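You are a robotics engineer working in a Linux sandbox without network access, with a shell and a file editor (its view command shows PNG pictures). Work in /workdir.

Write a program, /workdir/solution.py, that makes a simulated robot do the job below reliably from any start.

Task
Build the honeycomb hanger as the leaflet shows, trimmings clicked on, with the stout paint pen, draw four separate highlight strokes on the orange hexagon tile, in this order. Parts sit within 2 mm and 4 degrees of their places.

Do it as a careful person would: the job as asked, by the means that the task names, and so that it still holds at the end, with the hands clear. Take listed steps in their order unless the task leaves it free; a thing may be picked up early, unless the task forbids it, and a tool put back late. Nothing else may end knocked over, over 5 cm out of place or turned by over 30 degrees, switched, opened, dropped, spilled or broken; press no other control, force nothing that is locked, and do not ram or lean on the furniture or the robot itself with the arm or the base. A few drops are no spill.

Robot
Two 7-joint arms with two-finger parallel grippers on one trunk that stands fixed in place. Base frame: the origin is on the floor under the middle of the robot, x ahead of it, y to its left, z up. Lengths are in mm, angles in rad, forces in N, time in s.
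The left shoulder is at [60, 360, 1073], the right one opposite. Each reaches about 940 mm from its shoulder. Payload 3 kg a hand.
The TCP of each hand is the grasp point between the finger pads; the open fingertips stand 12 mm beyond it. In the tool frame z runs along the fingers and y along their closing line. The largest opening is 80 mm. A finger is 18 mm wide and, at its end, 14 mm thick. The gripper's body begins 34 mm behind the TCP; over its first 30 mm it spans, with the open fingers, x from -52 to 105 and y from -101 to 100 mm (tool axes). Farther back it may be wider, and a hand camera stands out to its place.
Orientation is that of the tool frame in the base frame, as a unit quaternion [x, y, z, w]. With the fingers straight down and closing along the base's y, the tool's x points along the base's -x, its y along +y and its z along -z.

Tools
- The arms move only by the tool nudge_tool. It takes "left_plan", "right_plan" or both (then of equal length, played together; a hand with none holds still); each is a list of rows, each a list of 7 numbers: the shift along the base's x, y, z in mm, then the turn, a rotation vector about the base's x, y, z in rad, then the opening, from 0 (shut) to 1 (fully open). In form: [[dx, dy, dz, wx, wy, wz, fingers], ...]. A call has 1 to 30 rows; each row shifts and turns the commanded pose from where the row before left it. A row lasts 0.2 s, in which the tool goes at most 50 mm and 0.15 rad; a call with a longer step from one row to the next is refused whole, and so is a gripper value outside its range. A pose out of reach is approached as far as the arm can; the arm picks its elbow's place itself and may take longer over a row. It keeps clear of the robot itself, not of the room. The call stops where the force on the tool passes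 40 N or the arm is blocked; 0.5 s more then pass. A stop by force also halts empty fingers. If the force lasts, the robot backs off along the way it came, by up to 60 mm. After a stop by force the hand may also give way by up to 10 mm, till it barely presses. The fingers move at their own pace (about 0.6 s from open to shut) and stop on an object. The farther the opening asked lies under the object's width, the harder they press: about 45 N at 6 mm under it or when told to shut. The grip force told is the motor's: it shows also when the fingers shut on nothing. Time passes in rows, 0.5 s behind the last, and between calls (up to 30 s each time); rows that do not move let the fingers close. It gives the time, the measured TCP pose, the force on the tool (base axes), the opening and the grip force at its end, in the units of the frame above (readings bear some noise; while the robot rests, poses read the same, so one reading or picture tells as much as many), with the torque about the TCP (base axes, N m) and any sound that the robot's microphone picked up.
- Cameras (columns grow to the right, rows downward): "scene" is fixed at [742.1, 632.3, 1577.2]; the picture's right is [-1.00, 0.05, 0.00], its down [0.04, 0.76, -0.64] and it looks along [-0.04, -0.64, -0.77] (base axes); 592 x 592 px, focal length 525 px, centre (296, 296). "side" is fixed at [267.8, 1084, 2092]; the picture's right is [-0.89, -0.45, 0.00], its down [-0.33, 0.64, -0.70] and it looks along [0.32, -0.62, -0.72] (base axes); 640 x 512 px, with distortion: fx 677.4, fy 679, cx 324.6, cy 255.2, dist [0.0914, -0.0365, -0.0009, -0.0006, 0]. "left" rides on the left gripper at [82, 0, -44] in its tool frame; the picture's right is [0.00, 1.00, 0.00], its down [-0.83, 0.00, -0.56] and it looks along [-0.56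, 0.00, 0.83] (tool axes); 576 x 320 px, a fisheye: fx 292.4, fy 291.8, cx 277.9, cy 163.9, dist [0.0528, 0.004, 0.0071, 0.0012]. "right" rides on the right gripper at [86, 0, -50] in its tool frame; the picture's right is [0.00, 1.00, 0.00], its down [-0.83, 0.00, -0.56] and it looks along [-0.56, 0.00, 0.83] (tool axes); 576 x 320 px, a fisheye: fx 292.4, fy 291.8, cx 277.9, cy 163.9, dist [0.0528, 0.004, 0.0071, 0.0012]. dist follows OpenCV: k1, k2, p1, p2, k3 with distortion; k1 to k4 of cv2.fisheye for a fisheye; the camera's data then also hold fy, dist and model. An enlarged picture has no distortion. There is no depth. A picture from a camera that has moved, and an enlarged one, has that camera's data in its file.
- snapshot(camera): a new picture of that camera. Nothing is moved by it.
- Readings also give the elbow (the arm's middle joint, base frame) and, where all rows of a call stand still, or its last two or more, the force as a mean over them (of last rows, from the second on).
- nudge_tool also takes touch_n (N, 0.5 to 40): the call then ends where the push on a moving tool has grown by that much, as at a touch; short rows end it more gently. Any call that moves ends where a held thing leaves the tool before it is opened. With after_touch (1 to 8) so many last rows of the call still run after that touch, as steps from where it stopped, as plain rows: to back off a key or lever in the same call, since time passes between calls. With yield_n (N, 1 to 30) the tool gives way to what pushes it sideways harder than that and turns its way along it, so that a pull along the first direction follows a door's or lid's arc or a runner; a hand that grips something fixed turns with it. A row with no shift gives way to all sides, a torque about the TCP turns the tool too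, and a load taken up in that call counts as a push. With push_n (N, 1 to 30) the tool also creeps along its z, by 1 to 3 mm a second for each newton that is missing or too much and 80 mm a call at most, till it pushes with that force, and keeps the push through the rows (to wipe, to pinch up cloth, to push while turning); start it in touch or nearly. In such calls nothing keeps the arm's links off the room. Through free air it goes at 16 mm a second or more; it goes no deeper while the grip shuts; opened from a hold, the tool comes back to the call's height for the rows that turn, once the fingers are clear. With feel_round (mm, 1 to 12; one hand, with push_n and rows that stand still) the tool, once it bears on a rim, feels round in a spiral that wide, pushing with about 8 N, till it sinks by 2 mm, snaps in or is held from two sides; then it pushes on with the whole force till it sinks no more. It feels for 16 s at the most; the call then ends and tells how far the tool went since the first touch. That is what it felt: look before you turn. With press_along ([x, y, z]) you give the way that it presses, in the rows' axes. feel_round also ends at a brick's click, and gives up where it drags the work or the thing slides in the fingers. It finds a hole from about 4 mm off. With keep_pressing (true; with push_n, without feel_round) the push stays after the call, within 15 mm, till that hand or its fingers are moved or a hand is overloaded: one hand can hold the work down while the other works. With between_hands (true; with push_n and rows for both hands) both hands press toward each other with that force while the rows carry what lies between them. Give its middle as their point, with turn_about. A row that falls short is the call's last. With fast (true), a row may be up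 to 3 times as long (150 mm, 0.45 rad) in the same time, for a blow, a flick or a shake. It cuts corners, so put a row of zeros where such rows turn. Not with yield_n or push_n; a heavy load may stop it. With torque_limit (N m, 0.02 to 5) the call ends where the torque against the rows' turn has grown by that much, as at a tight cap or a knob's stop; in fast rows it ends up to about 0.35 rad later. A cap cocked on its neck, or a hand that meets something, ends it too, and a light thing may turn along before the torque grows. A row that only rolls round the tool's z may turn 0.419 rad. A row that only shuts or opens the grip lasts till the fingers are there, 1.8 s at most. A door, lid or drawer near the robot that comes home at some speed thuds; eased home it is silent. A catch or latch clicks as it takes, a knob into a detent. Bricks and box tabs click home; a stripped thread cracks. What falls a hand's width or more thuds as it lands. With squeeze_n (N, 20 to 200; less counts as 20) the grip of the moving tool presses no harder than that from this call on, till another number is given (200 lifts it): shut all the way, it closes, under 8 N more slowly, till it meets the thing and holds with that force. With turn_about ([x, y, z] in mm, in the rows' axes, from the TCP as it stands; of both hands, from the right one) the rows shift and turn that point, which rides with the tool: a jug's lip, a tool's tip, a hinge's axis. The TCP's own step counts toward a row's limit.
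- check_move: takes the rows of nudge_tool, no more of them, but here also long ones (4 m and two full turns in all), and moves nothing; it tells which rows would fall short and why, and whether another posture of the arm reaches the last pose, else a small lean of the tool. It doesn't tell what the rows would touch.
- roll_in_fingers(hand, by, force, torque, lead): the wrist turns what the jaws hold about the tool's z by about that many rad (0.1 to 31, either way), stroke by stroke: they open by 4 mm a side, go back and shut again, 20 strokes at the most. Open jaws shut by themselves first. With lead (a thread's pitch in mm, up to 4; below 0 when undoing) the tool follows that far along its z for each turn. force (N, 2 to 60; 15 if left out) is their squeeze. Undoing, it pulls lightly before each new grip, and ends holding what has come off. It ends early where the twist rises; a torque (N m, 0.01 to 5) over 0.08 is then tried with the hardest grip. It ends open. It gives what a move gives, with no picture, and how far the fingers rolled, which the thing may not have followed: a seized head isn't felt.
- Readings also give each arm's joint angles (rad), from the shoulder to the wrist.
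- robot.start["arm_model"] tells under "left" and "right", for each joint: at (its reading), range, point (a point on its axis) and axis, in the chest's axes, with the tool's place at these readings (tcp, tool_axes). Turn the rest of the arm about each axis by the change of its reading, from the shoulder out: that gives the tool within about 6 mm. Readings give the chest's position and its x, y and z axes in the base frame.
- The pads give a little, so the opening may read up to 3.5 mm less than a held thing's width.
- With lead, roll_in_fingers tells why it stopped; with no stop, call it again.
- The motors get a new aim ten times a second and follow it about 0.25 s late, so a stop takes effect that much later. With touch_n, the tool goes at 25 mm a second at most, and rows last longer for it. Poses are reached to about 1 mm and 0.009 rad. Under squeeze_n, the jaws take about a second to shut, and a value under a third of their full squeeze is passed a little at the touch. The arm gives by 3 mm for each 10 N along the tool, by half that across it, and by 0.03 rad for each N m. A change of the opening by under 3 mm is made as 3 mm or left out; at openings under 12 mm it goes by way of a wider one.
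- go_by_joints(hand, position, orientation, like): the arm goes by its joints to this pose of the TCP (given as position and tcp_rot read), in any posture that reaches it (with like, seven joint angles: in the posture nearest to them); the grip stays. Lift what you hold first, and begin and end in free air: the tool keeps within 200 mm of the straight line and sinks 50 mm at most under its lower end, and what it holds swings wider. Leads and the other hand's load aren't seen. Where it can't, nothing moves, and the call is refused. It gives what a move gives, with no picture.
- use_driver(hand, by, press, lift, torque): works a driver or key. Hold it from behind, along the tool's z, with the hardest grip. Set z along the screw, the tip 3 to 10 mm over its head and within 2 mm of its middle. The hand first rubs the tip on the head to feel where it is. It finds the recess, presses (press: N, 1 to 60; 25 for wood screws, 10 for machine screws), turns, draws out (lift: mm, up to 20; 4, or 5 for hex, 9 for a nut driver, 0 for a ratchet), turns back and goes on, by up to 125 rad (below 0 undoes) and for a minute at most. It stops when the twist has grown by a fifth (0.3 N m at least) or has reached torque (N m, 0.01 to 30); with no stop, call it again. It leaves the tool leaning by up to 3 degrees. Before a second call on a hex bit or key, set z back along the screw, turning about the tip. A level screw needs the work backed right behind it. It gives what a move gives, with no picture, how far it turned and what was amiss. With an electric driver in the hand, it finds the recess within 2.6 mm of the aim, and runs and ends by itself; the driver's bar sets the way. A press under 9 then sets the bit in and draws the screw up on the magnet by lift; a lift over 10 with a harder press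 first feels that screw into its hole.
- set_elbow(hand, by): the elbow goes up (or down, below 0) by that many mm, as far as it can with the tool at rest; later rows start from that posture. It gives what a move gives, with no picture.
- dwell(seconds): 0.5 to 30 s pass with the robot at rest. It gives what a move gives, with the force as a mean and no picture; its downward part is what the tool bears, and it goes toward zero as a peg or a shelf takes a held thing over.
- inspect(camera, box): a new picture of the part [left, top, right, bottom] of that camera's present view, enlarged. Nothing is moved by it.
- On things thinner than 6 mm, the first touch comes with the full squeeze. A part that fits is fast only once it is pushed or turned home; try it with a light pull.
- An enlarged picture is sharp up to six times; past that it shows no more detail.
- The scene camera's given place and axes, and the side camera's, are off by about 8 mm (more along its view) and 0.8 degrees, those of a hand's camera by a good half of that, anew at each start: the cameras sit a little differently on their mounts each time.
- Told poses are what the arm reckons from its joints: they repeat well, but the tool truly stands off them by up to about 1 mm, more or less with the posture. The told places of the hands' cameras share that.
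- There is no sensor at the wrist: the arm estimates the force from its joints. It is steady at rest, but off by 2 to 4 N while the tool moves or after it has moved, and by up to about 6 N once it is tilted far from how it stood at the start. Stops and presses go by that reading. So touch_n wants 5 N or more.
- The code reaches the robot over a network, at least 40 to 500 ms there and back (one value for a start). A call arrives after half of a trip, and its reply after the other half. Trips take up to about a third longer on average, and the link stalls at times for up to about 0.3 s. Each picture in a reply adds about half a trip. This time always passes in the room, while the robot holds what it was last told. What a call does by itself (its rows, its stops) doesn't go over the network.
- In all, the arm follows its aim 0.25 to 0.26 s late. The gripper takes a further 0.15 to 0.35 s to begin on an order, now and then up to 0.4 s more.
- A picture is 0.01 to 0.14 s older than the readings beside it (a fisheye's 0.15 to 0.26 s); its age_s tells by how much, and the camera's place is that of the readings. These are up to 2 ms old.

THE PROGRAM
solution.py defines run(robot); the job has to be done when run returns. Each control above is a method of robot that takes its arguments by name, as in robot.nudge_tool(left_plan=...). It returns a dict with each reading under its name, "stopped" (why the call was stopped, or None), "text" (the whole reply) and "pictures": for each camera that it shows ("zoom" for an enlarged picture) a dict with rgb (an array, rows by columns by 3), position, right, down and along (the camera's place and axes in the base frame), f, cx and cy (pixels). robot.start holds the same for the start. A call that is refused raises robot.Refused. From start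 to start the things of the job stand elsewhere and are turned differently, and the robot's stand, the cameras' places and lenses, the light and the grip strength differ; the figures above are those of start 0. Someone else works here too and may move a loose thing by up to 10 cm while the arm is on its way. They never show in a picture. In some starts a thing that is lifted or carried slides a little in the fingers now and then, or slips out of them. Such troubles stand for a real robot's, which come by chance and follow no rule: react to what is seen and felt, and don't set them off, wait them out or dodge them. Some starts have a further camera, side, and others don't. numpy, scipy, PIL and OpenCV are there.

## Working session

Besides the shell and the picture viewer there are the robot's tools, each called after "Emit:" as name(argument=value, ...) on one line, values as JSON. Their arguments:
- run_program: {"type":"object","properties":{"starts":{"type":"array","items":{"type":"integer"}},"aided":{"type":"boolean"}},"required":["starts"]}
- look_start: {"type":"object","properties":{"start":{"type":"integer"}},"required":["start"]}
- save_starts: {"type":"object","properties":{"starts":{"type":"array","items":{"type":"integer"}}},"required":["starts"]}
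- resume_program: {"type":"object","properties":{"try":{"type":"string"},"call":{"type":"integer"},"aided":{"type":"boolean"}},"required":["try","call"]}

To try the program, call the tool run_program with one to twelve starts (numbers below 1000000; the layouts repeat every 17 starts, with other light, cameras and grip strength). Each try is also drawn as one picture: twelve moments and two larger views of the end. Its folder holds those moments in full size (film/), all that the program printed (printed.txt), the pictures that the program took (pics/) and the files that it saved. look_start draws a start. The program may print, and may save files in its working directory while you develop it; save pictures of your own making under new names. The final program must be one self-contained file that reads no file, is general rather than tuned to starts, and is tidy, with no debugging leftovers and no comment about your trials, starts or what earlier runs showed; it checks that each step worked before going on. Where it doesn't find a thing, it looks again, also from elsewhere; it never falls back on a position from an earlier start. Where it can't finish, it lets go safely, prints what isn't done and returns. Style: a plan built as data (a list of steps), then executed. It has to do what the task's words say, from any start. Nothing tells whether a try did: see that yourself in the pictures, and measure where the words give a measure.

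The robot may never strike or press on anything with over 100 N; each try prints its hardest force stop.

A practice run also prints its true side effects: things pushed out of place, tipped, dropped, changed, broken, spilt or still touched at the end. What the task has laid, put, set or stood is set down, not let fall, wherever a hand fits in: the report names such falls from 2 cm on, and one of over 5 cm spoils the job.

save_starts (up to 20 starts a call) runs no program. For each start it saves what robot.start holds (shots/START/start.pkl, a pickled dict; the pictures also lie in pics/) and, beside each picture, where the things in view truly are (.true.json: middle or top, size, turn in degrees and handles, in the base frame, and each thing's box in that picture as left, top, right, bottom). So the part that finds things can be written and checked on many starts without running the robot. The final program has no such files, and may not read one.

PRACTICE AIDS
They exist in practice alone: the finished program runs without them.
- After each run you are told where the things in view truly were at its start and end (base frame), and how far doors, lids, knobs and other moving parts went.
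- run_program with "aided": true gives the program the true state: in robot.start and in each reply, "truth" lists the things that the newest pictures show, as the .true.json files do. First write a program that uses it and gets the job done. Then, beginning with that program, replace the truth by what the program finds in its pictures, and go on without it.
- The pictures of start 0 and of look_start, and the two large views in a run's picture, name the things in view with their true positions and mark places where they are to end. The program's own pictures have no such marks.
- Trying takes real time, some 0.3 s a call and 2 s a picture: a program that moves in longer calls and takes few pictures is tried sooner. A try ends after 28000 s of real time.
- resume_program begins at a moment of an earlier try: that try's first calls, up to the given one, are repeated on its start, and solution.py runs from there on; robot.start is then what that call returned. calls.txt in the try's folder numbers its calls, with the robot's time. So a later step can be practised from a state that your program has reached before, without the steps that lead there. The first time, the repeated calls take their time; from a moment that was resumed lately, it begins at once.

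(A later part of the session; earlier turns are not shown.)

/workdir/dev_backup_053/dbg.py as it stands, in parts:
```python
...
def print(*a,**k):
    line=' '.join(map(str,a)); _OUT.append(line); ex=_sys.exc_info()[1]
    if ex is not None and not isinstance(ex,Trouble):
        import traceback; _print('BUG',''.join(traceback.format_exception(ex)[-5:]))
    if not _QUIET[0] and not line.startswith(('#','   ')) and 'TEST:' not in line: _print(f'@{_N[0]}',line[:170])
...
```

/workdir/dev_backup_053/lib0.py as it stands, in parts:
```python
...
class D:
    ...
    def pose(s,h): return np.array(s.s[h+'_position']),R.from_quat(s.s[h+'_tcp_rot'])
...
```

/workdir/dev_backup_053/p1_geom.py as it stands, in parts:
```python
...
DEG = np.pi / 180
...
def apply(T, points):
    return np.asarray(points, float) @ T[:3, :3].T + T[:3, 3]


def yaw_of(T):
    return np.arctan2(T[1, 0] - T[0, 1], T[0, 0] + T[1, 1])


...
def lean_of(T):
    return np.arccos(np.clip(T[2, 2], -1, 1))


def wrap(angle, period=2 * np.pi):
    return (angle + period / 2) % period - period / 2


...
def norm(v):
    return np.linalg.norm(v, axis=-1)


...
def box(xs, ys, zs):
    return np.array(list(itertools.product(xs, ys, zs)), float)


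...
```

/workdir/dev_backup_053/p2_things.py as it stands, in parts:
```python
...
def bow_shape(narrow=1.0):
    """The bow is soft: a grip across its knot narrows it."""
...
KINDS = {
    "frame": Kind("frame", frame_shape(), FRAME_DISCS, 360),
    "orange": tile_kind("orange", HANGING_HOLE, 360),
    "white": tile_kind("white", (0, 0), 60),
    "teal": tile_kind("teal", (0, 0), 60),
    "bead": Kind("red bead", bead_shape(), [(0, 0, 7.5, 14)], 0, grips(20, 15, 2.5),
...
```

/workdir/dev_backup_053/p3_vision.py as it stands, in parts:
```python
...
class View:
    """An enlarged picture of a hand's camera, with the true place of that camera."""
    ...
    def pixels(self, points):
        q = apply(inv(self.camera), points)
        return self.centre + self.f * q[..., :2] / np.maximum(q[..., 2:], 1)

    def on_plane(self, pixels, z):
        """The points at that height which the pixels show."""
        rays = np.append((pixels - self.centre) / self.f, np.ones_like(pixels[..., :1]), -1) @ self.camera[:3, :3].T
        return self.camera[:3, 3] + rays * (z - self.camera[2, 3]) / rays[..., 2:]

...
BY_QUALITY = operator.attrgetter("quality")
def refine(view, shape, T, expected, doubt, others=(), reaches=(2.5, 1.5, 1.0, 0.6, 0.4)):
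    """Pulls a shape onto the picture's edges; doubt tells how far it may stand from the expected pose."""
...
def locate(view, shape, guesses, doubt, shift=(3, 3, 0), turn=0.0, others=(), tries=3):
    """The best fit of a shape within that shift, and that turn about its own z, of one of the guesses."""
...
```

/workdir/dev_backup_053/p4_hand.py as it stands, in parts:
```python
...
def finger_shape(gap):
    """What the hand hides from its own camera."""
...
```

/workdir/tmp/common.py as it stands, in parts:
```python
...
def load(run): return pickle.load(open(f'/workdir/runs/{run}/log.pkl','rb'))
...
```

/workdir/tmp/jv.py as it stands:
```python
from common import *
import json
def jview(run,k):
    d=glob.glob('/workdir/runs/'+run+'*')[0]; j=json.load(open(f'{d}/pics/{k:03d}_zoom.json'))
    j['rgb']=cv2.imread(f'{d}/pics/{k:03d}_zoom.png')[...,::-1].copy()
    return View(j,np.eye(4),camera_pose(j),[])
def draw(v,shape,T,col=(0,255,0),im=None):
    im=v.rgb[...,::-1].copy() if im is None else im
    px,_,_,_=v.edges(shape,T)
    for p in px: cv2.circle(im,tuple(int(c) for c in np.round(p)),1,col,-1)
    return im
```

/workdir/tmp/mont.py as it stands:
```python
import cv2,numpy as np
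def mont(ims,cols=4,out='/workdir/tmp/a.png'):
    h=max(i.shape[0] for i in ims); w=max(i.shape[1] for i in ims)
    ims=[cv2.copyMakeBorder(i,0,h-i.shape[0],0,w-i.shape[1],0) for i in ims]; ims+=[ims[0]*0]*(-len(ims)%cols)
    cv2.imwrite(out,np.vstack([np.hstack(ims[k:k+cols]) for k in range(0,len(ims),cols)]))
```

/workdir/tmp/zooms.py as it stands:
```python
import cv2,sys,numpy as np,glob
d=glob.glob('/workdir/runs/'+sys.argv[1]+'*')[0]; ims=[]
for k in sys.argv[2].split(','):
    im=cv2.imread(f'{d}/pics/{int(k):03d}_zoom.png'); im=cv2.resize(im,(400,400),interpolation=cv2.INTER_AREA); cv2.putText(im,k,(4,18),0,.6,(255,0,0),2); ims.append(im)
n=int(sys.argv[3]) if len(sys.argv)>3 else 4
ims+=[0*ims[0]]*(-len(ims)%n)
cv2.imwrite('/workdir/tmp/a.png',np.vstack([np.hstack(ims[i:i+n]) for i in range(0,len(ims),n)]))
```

View /workdir/tmp/a.png

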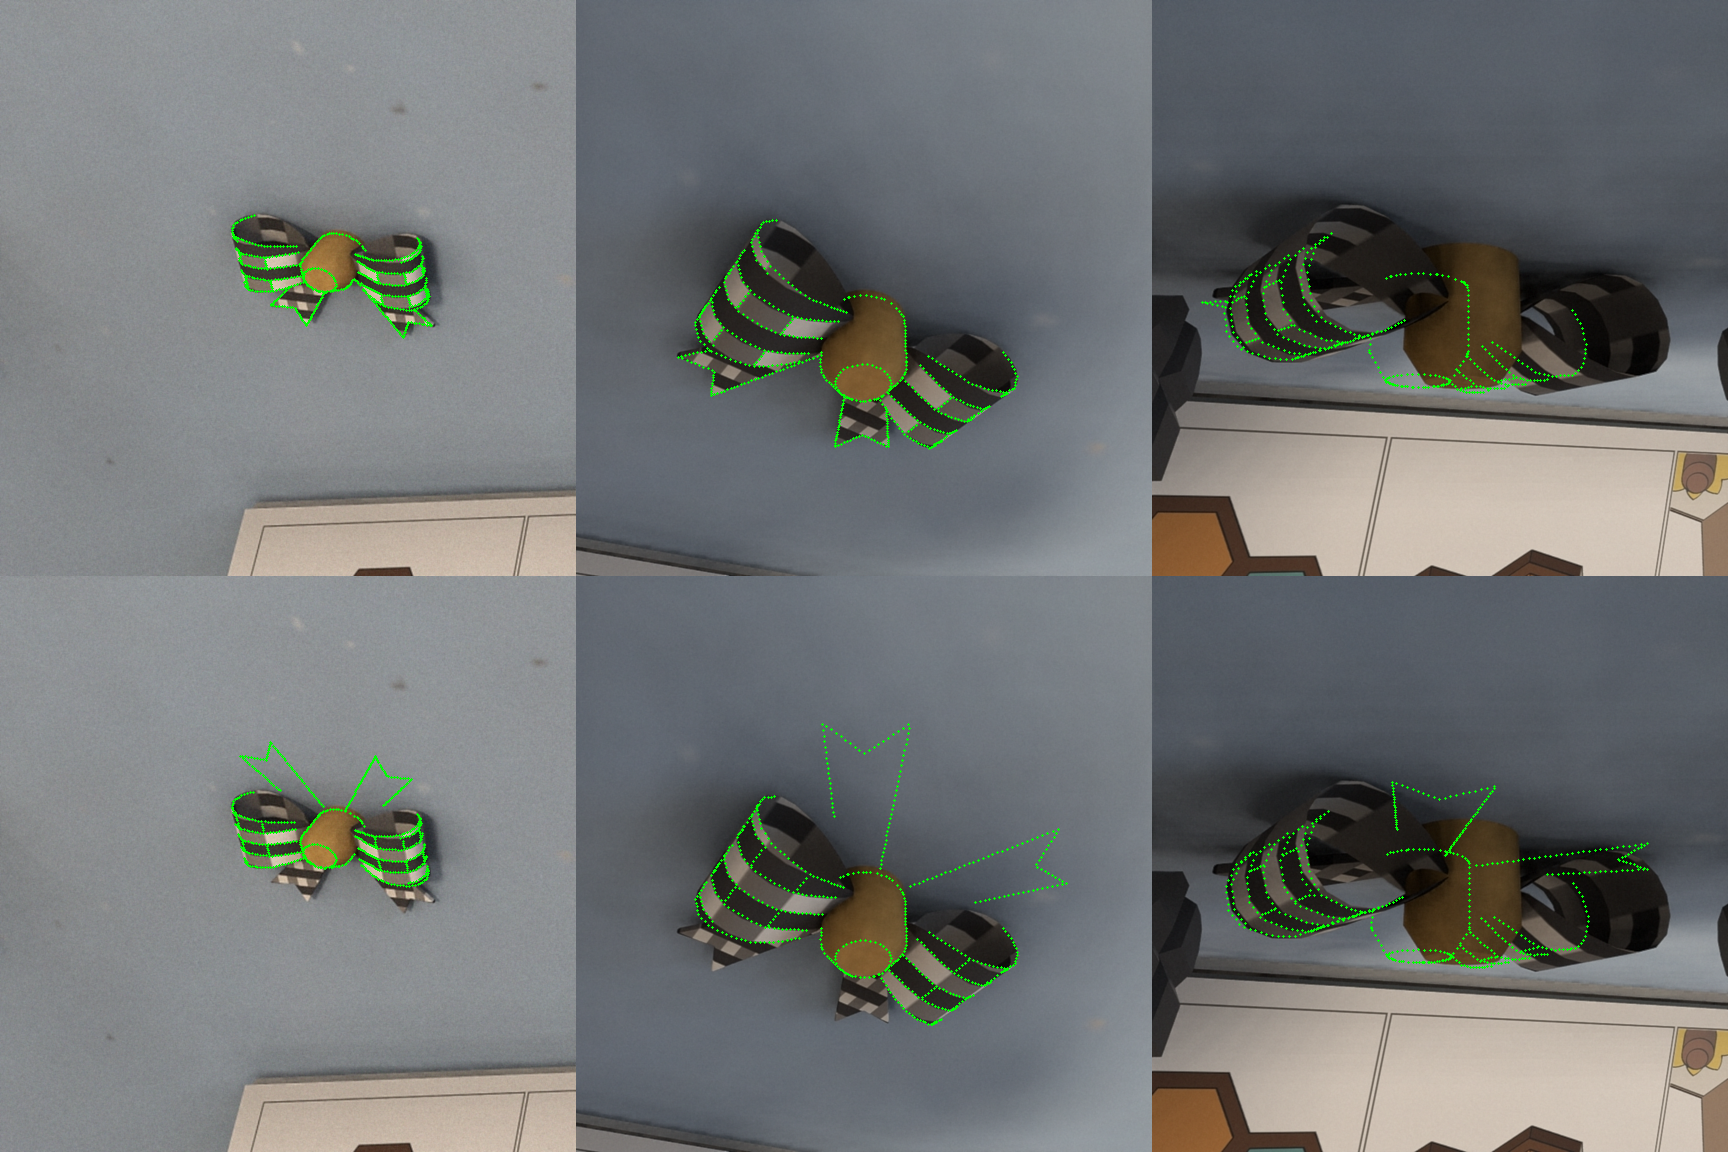

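```bash
cd /workdir; ls runs/053_start2017/pics | grep zoom.png | sed 's/_zoom.png//' | awk '$1>=215 && $1<=275' | tr '\n' ' '; python3 tmp/zooms.py 053_start2017 $(ls runs/053_start2017/pics | grep zoom.png | sed 's/_zoom.png//' | awk '$1>=223 && $1<=266' | head -16| paste -sd,) 4; cat runs/053_start2017/printed.txt
```

```text
218 219 223 226 233 236 239 241 246 247 255 256 263 264 267 271 273 275 done
```

View /workdir/tmp/a.png

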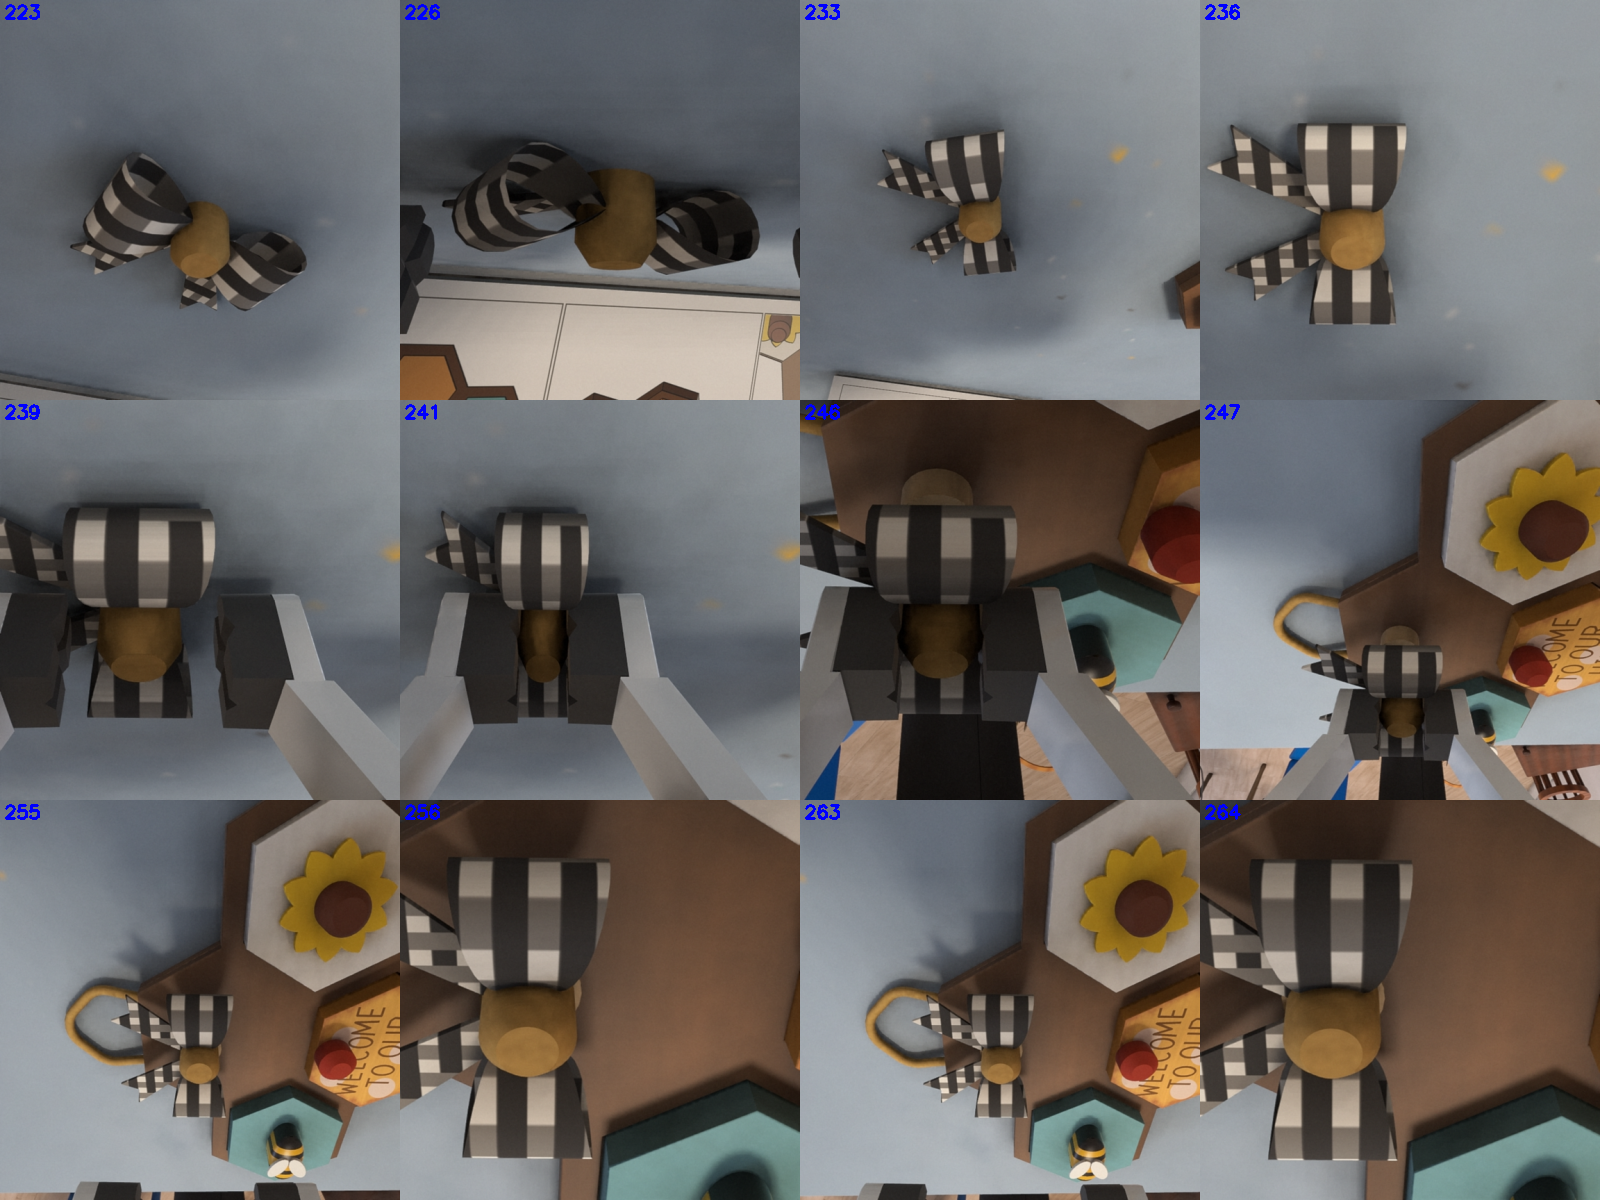

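```bash
cd /workdir/tmp; cat > b2.py <<'E'
from jv import *
ims=[]
v=jview('053_start2017',233)
c=v.on_plane(np.array([260,315.]),748); print(c)
best=None
rng=np.random.default_rng(0)
for i in range(12):
    g=pose(c[0]+rng.uniform(-8,8),c[1]+rng.uniform(-8,8),740+rng.uniform(-2,4),rng.uniform(-180,180)*DEG)
    f=locate(v,KINDS['bow'].shape,[g],np.array([25,25,1.5,.012,.012,.1]),(25,25,0),np.pi)
    f2=locate(v,KINDS['bow'].shape,[g],np.array([25,25,8,.15,.15,.1]),(25,25,8),np.pi)
    print(f.pose[:3,3].round(1),round(yaw_of(f.pose)/DEG),round(f.quality,2),'|',f2.pose[:3,3].round(1),round(yaw_of(f2.pose)/DEG),round(lean_of(f2.pose)/DEG),round(f2.quality,2))
for k in (233,236,239,256):
    v=jview('053_start2017',k)
    for flip in (0,np.pi):
        g=f.pose@pose(yaw=flip)
        if k==256:
            c=v.on_plane(np.array([185,360.]),776); g=pose(c[0],c[1],760,yaw_of(v.camera)+flip)
            ff=max((locate(v,KINDS['bow'].shape,[g@pose(yaw=y)],np.array([8,8,3,.012,.012,.1]),(8,8,0),0.3) for y in (0,)),key=BY_QUALITY)
        else: ff=locate(v,KINDS['bow'].shape,[g],np.array([8,8,3,.012,.012,.1]),(8,8,0),0.3)
        print(k,ff.pose[:3,3].round(1),round(yaw_of(ff.pose)/DEG),round(ff.quality,2)); ims.append(draw(v,KINDS['bow'].shape,ff.pose))
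cv2.imwrite('a.png',cv2.resize(np.vstack([np.hstack(ims[0::2]),np.hstack(ims[1::2])]),None,fx=.7,fy=.7,interpolation=cv2.INTER_AREA))
E
python3 b2.py
```

```text
[ 760.58757397 -189.96653319  748.        ]
[ 757.1 -191.9  744.1] 34 0.8 | [ 756.5 -192.1  744.9] 34 1 0.8
[ 756.9 -192.   744.4] 34 0.8 | [ 756.5 -192.1  744.9] 34 1 0.8
[ 756.8 -192.   744.5] 34 0.81 | [ 756.5 -192.1  744.9] 34 1 0.8
[ 756.9 -192.   744.5] 34 0.8 | [ 756.5 -192.1  744.9] 34 1 0.81
[ 757.  -191.9  744.3] 34 0.8 | [ 756.5 -192.1  744.9] 34 1 0.8
[ 756.9 -192.   744.5] 34 0.8 | [ 756.5 -192.1  744.9] 34 1 0.81
[ 756.8 -192.   744.6] 34 0.81 | [ 756.5 -192.1  744.9] 34 1 0.8
[ 756.9 -192.   744.5] 34 0.81 | [ 756.5 -192.1  744.9] 34 1 0.81
[ 756.9 -191.9  744.4] 34 0.8 | [ 756.5 -192.1  744.9] 34 1 0.81
[ 756.8 -192.   744.6] 34 0.81 | [ 756.5 -192.1  744.9] 34 1 0.81
[ 756.9 -192.   744.4] 34 0.8 | [ 756.5 -192.1  744.9] 34 1 0.8
[ 757.1 -191.9  744.2] 34 0.8 | [ 756.5 -192.1  744.9] 34 1 0.8
233 [ 756.6 -192.   744.8] 34 0.82
233 [ 756.6 -192.   744.9] -146 0.62
236 [ 758.7 -191.8  746.2] 34 0.88
236 [ 758.5 -191.9  746.5] -146 0.64
239 [ 759.8 -191.3  745.9] 34 0.83
239 [ 759.6 -191.3  746.1] -146 0.7
256 [682.6   4.4 764.5] -95 0.3
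256 [683.5   4.4 765.6] 106 0.29
```

View /workdir/tmp/a.png

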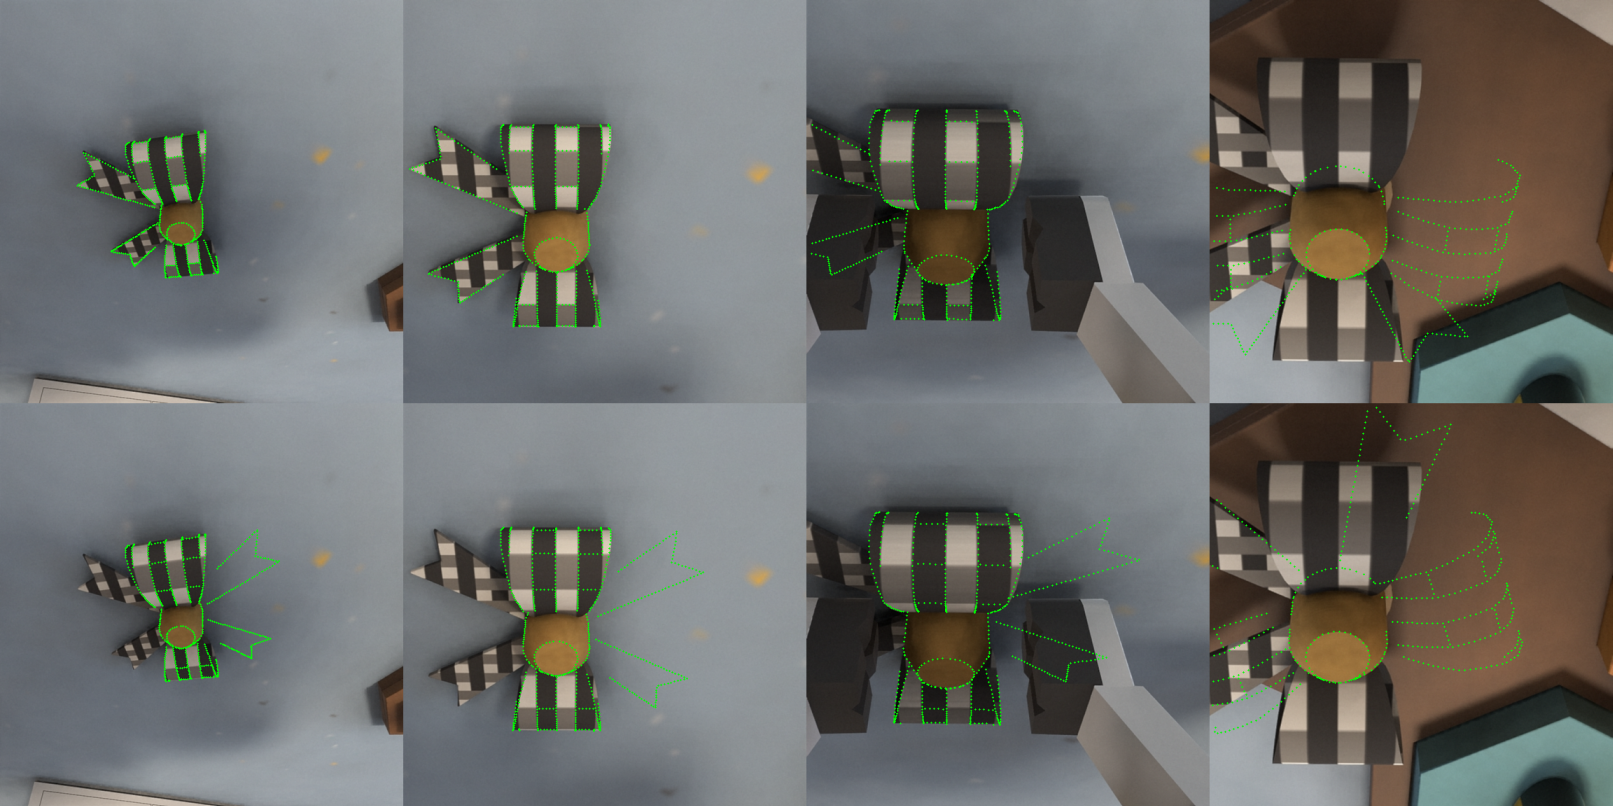

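```bash
cd /workdir/tmp; sed -n 222,240p ../runs/053_start2017/calls.txt; cat > b3.py <<'E'
from jv import *
rng=np.random.default_rng(0)
v=jview('053_start2017',14)
print('pic14', 'centre ->',v.on_plane(v.size/2.-.5,750))
for i in range(14):
    g=pose(862+rng.uniform(-14,14),-163+rng.uniform(-14,14),742+rng.uniform(-2,2),0)
    f=locate(v,KINDS['bow'].shape,[g],np.array([24,24,1.5,.012,.012,.1]),(24,24,0),np.pi)
    print(g[:3,3].round(),f.pose[:3,3].round(1),round(yaw_of(f.pose)/DEG),round(f.quality,2))
v=jview('053_start2017',233)
print('pic233', 'centre ->',v.on_plane(v.size/2.-.5,752))
for i in range(14):
    g=pose(757+rng.uniform(-8,8),-192+rng.uniform(-8,8),744.5,(-146+rng.uniform(-12,12))*DEG)
    f=locate(v,KINDS['bow'].shape,[g],np.array([25,25,8,.15,.15,.1]),(25,25,8),np.pi)
    print(g[:3,3].round(),f.pose[:3,3].round(1),round(yaw_of(f.pose)/DEG),round(f.quality,2))
E
python3 b3.py; diff <(sed -n '/def shift(self/,/def push/p' ../runs/053_start2017/solution.py) <(sed -n '/def shift(self/,/def push/p' ../dev/p7_job.py) && echo same
```

```text
222 370.9 s nudge_tool
223 376.0 s nudge_tool
224 377.4 s nudge_tool
225 378.9 s nudge_tool
226 379.0 s inspect
227 379.3 s inspect
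228 380.5 s nudge_tool
229 386.3 s nudge_tool
230 386.5 s inspect
231 387.6 s nudge_tool
232 390.0 s nudge_tool
233 390.1 s inspect
234 392.3 s nudge_tool
235 392.4 s inspect
236 394.5 s nudge_tool
237 394.6 s inspect
238 399.4 s nudge_tool
239 399.5 s inspect
240 401.0 s nudge_tool
pic14 centre -> [ 871.04628329 -181.81030957  750.        ]
[ 866. -169.  740.] [ 860.1 -162.6  742.2] 80 0.7
[ 848. -154.  744.] [ 857.9 -160.5  744.8] 80 0.74
[ 865. -157.  742.] [ 858.8 -161.4  743.7] 80 0.71
[ 874. -154.  740.] [ 860.2 -162.7  742.1] 80 0.7
[ 872. -176.  743.] [ 858.3 -160.9  744.3] 80 0.73
[ 853. -153.  742.] [ 858.9 -161.4  743.7] 80 0.71
[ 856. -165.  740.] [ 860.2 -162.7  742.2] 80 0.7
[ 851. -158.  743.] [ 858.6 -161.1  744.1] 80 0.72
[ 865. -166.  744.] [ 857.7 -160.3  745. ] 80 0.74
[ 875. -158.  743.] [ 858.5 -161.1  744.1] 80 0.72
[ 867. -166.  741.] [ 859.9 -162.4  742.5] 80 0.71
[ 868. -162.  741.] [ 859.5 -162.   743. ] 80 0.71
[ 862. -152.  744.] [ 857.9 -160.4  744.8] 80 0.74
[ 858. -161.  741.] [ 859.4 -161.9  743. ] 80 0.71
pic233 centre -> [ 747.27240732 -188.33596094  752.        ]
[ 759. -195.  744.] [ 756.5 -192.1  744.9] 34 0.8
[ 763. -196.  744.] [ 756.5 -192.1  744.9] 34 0.81
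[ 750. -187.  744.] [ 756.5 -192.1  744.9] 34 0.81
[ 753. -186.  744.] [ 756.5 -192.1  744.9] 34 0.81
[ 754. -198.  744.] [ 756.5 -192.1  744.9] 34 0.8
[ 762. -196.  744.] [ 756.5 -192.1  744.9] 34 0.81
[ 755. -197.  744.] [ 756.5 -192.1  744.9] 34 0.81
[ 758. -195.  744.] [ 756.5 -192.1  744.9] 34 0.81
[ 752. -185.  744.] [ 756.5 -192.1  744.9] 34 0.81
[ 751. -190.  744.] [ 756.5 -192.1  744.9] 34 0.81
[ 756. -185.  744.] [ 756.5 -192.1  744.9] 34 0.8
[ 756. -190.  744.] [ 756.5 -192.1  744.9] 34 0.8
[ 764. -193.  744.] [ 756.5 -192.1  744.9] 34 0.8
[ 757. -192.  744.] [ 756.5 -192.1  744.9] 34 0.81
same
```

```bash
cd /workdir/tmp; cat > b4.py <<'E'
from jv import *
K=KINDS['bow']
for k,T,sh in ((223,pose(847.9,-161.4,743.8,80*DEG),14),(226,pose(850,-161,745,80*DEG),5),(236,pose(758.7,-191.8,746.2,34*DEG),14),(239,pose(759.8,-191.3,746,34*DEG),5)):
    v=jview('053_start2017',k)
    for flip in (0,np.pi):
        h=apply(T@pose(yaw=flip),K.hull); pts=np.vstack([h+s for s in box([-sh,sh],[-sh,sh],[0])]); p=v.pixels(pts)
        print(k,'flipped' if flip else 'right  ',p.min(0).round(),p.max(0).round(),((p.min(0)+p.max(0))/2).round())
rng=np.random.default_rng(0)
v=jview('053_start2017',14)
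for i in range(24):
    g=pose(868+rng.uniform(-8,8),-178+rng.uniform(-8,8),744+rng.uniform(-2,2),0)
    f=locate(v,KINDS['bow'].shape,[g],np.array([24,24,1.5,.012,.012,.1]),(24,24,0),np.pi)
    print(g[:3,3].round(),f.pose[:3,3].round(1),round(yaw_of(f.pose)/DEG),round(f.quality,2))
E
python3 b4.py; grep -c . ../runs/053_start2017/calls.txt; sed -n 195,222p ../runs/053_start2017/calls.txt
```

```text
223 right   [20. 88.] [547. 502.] [284. 295.]
223 flipped [ 22. -43.] [628. 502.] [325. 229.]
226 right   [ 15. 158.] [568. 412.] [292. 285.]
226 flipped [15. 71.] [681. 412.] [348. 242.]
236 right   [-110.   29.] [434. 557.] [162. 293.]
236 flipped [ 8. 29.] [557. 557.] [283. 293.]
239 right   [-139.   70.] [382. 502.] [122. 286.]
239 flipped [18. 70.] [544. 502.] [281. 286.]
[ 870. -182.  742.] [ 858.9 -161.4  743.7] 80 0.71
[ 860. -173.  746.] [ 856.8 -159.4  746.1] 80 0.75
[ 870. -174.  744.] [ 857.6 -160.2  745.1] 80 0.74
[ 875. -173.  742.] [ 859.  -161.5  743.6] 80 0.71
[ 874. -185.  745.] [ 857.2 -159.8  745.7] 80 0.75
[ 863. -172.  744.] [ 857.6 -160.2  745.1] 80 0.74
[ 865. -179.  742.] [ 858.9 -161.4  743.7] 80 0.71
[ 862. -175.  745.] [ 857.4 -160.   745.4] 80 0.74
[ 870. -180.  746.] [ 856.6 -159.2  746.3] 80 0.74
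[ 876. -175.  745.] [ 857.4 -159.9  745.5] 80 0.74
[ 871. -180.  743.] [ 858.6 -161.1  744. ] 80 0.72
[ 872. -178.  743.] [ 858.2 -160.7  744.5] 80 0.73
[ 868. -172.  746.] [ 856.8 -159.4  746.2] 80 0.75
[ 866. -177.  743.] [ 858.1 -160.7  744.6] 80 0.73
[ 870. -181.  744.] [ 858.  -160.5  744.7] 80 0.74
[ 874. -182.  744.] [ 857.4 -160.   745.4] 80 0.75
[ 861. -173.  745.] [ 857.1 -159.7  745.8] 80 0.75
[ 864. -172.  742.] [ 858.8 -161.3  743.8] 80 0.72
[ 865. -184.  744.] [ 857.9 -160.4  744.9] 80 0.74
[ 873. -182.  742.] [ 858.8 -161.4  743.7] 80 0.71
[ 866. -183.  742.] [ 858.7 -161.3  743.9] 80 0.72
[ 869. -181.  745.] [ 857.3 -159.9  745.5] 80 0.75
[ 863. -171.  743.] [ 858.  -160.6  744.7] 80 0.73
[ 862. -176.  746.] [ 856.8 -159.4  746.1] 80 0.75
294
195 328.8 s nudge_tool
196 331.1 s nudge_tool
197 332.9 s nudge_tool
198 333.1 s inspect
199 336.2 s nudge_tool
200 338.4 s nudge_tool
201 338.5 s inspect
202 339.7 s nudge_tool
203 342.1 s nudge_tool
204 342.2 s inspect
205 344.5 s nudge_tool
206 344.6 s inspect
207 351.0 s nudge_tool
208 352.2 s nudge_tool
209 353.4 s nudge_tool
210 353.5 s inspect
211 354.1 s inspect
212 355.5 s nudge_tool
213 356.9 s nudge_tool
214 358.1 s nudge_tool
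215 360.8 s nudge_tool
216 364.0 s nudge_tool
217 366.0 s nudge_tool
218 367.9 s nudge_tool
219 368.0 s inspect
220 368.3 s inspect
221 369.5 s nudge_tool
222 370.9 s nudge_tool
```

```bash
cd /workdir/tmp; cat > b5.py <<'E'
from jv import *
import time
rng=np.random.default_rng(1)
v=jview('053_start2017',233); bad=0; t=time.time()
for i in range(120):
    g=pose(747+rng.uniform(-8,8),-188+rng.uniform(-8,8),744.5+rng.uniform(-1,1),(34+rng.uniform(-40,40))*DEG)
    f=locate(v,KINDS['bow'].shape,[g],np.array([25,25,8,.15,.15,.1]),(25,25,8),np.pi)
    if abs(wrap(yaw_of(f.pose)-34*DEG))>.1 or f.quality<.75: bad+=1; print(g[:3,3].round(),round(yaw_of(g)/DEG),f.pose[:3,3].round(1),round(yaw_of(f.pose)/DEG),round(f.quality,2))
print(bad,time.time()-t)
E
python3 b5.py
```

```text
[ 740. -188.  744.] 5 [ 756.3 -192.   745. ] -146 0.61
[ 742. -188.  744.] 43 [ 756.3 -192.   745. ] -146 0.61
2 136.3489944934845
```

```bash
cd /workdir/tmp; cat > tw.py <<'E'
from common import *
import collections
def views(run):
    d=glob.glob('/workdir/runs/'+run+'*')[0]; L=pickle.load(open(d+'/log.pkl','rb')); tape=pickle.load(open(d+'/tape.pkl','rb'))
    for i,e in enumerate(L):
        if e.get('pose') is None: continue
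        def mk(e=e):
            p=tape[e['call']][2]['pictures']['zoom']; p={**p,'rgb':cv2.imdecode(p['rgb'],1)}
            return View(p,e['tool'],e['camera'],[(finger_shape(e['gap']),e['tool'])])
        yield i,e,mk
if __name__=='__main__':
    ALT={'bow':[180],'bee':[180],'orange':[60,120,180,240,300],'frame':[180]}
    out=collections.defaultdict(list)
    for d in sorted(glob.glob('/workdir/runs/043*')+glob.glob('/workdir/runs/044*')):
        run=os.path.basename(d)
        for i,e,mk in views(run):
            n=e['name']
            if n not in ALT or e.get('quality',0)<.6: continue
            who=e['tag'].split('<'); who=[w for w in who if w not in ('picture','sight','_logged_look')][0]
            if n=='frame' and who=='sight_frame': continue
            v=mk(); shape=KINDS[n].shape
            if n=='bow' and who=='measure_load' and e['gap']<13: shape=bow_shape(round(e['gap']+1,1)/16)
            others=[(KINDS[o].shape,T) for o,T in e['at'].items() if o!=n and norm(T[:2,3]-e['pose'][:2,3])<220]
            db=np.array([3,3,1.5,.012,.012,.1])
            q0=refine(v,shape,e['pose'],e['pose'],db,others,(1,.6,.4)).quality
            q=max(refine(v,shape,T,T,db,others,(1,.6,.4)).quality for a in ALT[n] for T in [e['pose']@pose(yaw=a*DEG)])
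            out[n,who].append((q0-q,q0,q,run,i))
    for k,v in sorted(out.items()):
        a=np.array([x[:3] for x in v]); print(k,len(v),'diff',np.percentile(a[:,0],[0,10,50,100]).round(3),'right',np.percentile(a[:,1],[0,50]).round(2),'alt',np.percentile(a[:,2],[50,100]).round(2),min(v)[3:])
E
time python3 tw.py
```

```text
('bee', 'measure_load') 53 diff [0.212 0.246 0.344 0.416] right [0.95 0.98] alt [0.64 0.78] ('043_start69', 61)
('bee', 'mount') 1 diff [0.451 0.451 0.451 0.451] right [0.97 0.97] alt [0.52 0.52] ('044_start1008', 85)
('bee', 'seated') 49 diff [0.329 0.388 0.448 0.52 ] right [0.95 0.97] alt [0.53 0.65] ('043_start75', 66)
('bee', 'shift') 8 diff [0.311 0.336 0.402 0.444] right [0.82 0.96] alt [0.56 0.64] ('043_start69', 58)
('bee', 'sight_upright') 24 diff [0.357 0.363 0.406 0.487] right [0.88 0.92] alt [0.52 0.57] ('043_start74', 7)
('bee', 'take') 68 diff [0.205 0.285 0.397 0.494] right [0.92 0.97] alt [0.57 0.78] ('043_start69', 57)
('bow', 'measure_load') 50 diff [-0.008  0.033  0.082  0.142] right [0.69 0.88] alt [0.8  0.88] ('043_start69', 71)
('bow', 'mount') 1 diff [0.093 0.093 0.093 0.093] right [0.92 0.92] alt [0.82 0.82] ('043_start74', 88)
('bow', 'seated') 46 diff [0.068 0.087 0.141 0.166] right [0.91 0.93] alt [0.79 0.88] ('043_start73', 91)
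('bow', 'shift') 10 diff [0.146 0.175 0.197 0.241] right [0.76 0.85] alt [0.66 0.69] ('043_start79', 84)
('bow', 'sight_upright') 26 diff [0.156 0.167 0.193 0.226] right [0.69 0.81] alt [0.62 0.66] ('043_start78', 7)
('bow', 'take') 72 diff [0.004 0.033 0.192 0.256] right [0.79 0.89] alt [0.7  0.89] ('044_start1012', 73)
('frame', 'shift') 25 diff [0.184 0.197 0.216 0.247] right [0.93 0.95] alt [0.73 0.77] ('043_start72', 18)
('frame', 'sight_upright') 24 diff [0.197 0.207 0.221 0.237] right [0.92 0.96] alt [0.74 0.76] ('043_start69', 2)
('frame', 'take') 50 diff [0.055 0.167 0.224 0.423] right [0.78 0.95] alt [0.73 0.81] ('044_start1010', 17)
('orange', 'measure_load') 54 diff [0.    0.045 0.075 0.126] right [0.85 0.94] alt [0.86 0.93] ('043_start75', 22)
('orange', 'seated') 24 diff [0.068 0.074 0.088 0.105] right [0.98 0.99] alt [0.91 0.93] ('043_start79', 28)
('orange', 'shift') 4 diff [0.063 0.065 0.074 0.083] right [0.88 0.95] alt [0.88 0.93] ('043_start72', 21)
('orange', 'sight_upright') 24 diff [0.04  0.058 0.073 0.091] right [0.86 0.97] alt [0.91 0.92] ('043_start73', 3)
('orange', 'take') 58 diff [-0.06   0.028  0.067  0.094] right [0.85 0.98] alt [0.91 0.96] ('044_start1002', 20)
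('orange', 'view_tile') 120 diff [0.022 0.08  0.103 0.133] right [0.89 0.99] alt [0.88 0.93] ('043_start69', 103)
real	1m13.273s
user	1m11.941s
sys	0m0.950s
```

```bash
cd /workdir; cat runs/053_start2019/printed.txt; python3 tmp/zooms.py 053_start2019 $(ls runs/053_start2019/pics | grep zoom.png | sed 's/_zoom.png//' | awk '$1>=196 && $1<=240' | head -20| paste -sd,) 5
```

```text
click the bee on: the bee clicked on, but is not seen in its place
click the bee on: the bee clicked on, but is not seen in its place
click the bee on: the bee clicked on, but is not seen in its place
click the bee on: the bee clicked on, but is not seen in its place
click the bee on: the bee clicked on, but is not seen in its place
not done: click the bee on; click the bow on; draw stroke 1; draw stroke 2; draw stroke 3; draw stroke 4; put the pen back; put the pen stand back
```

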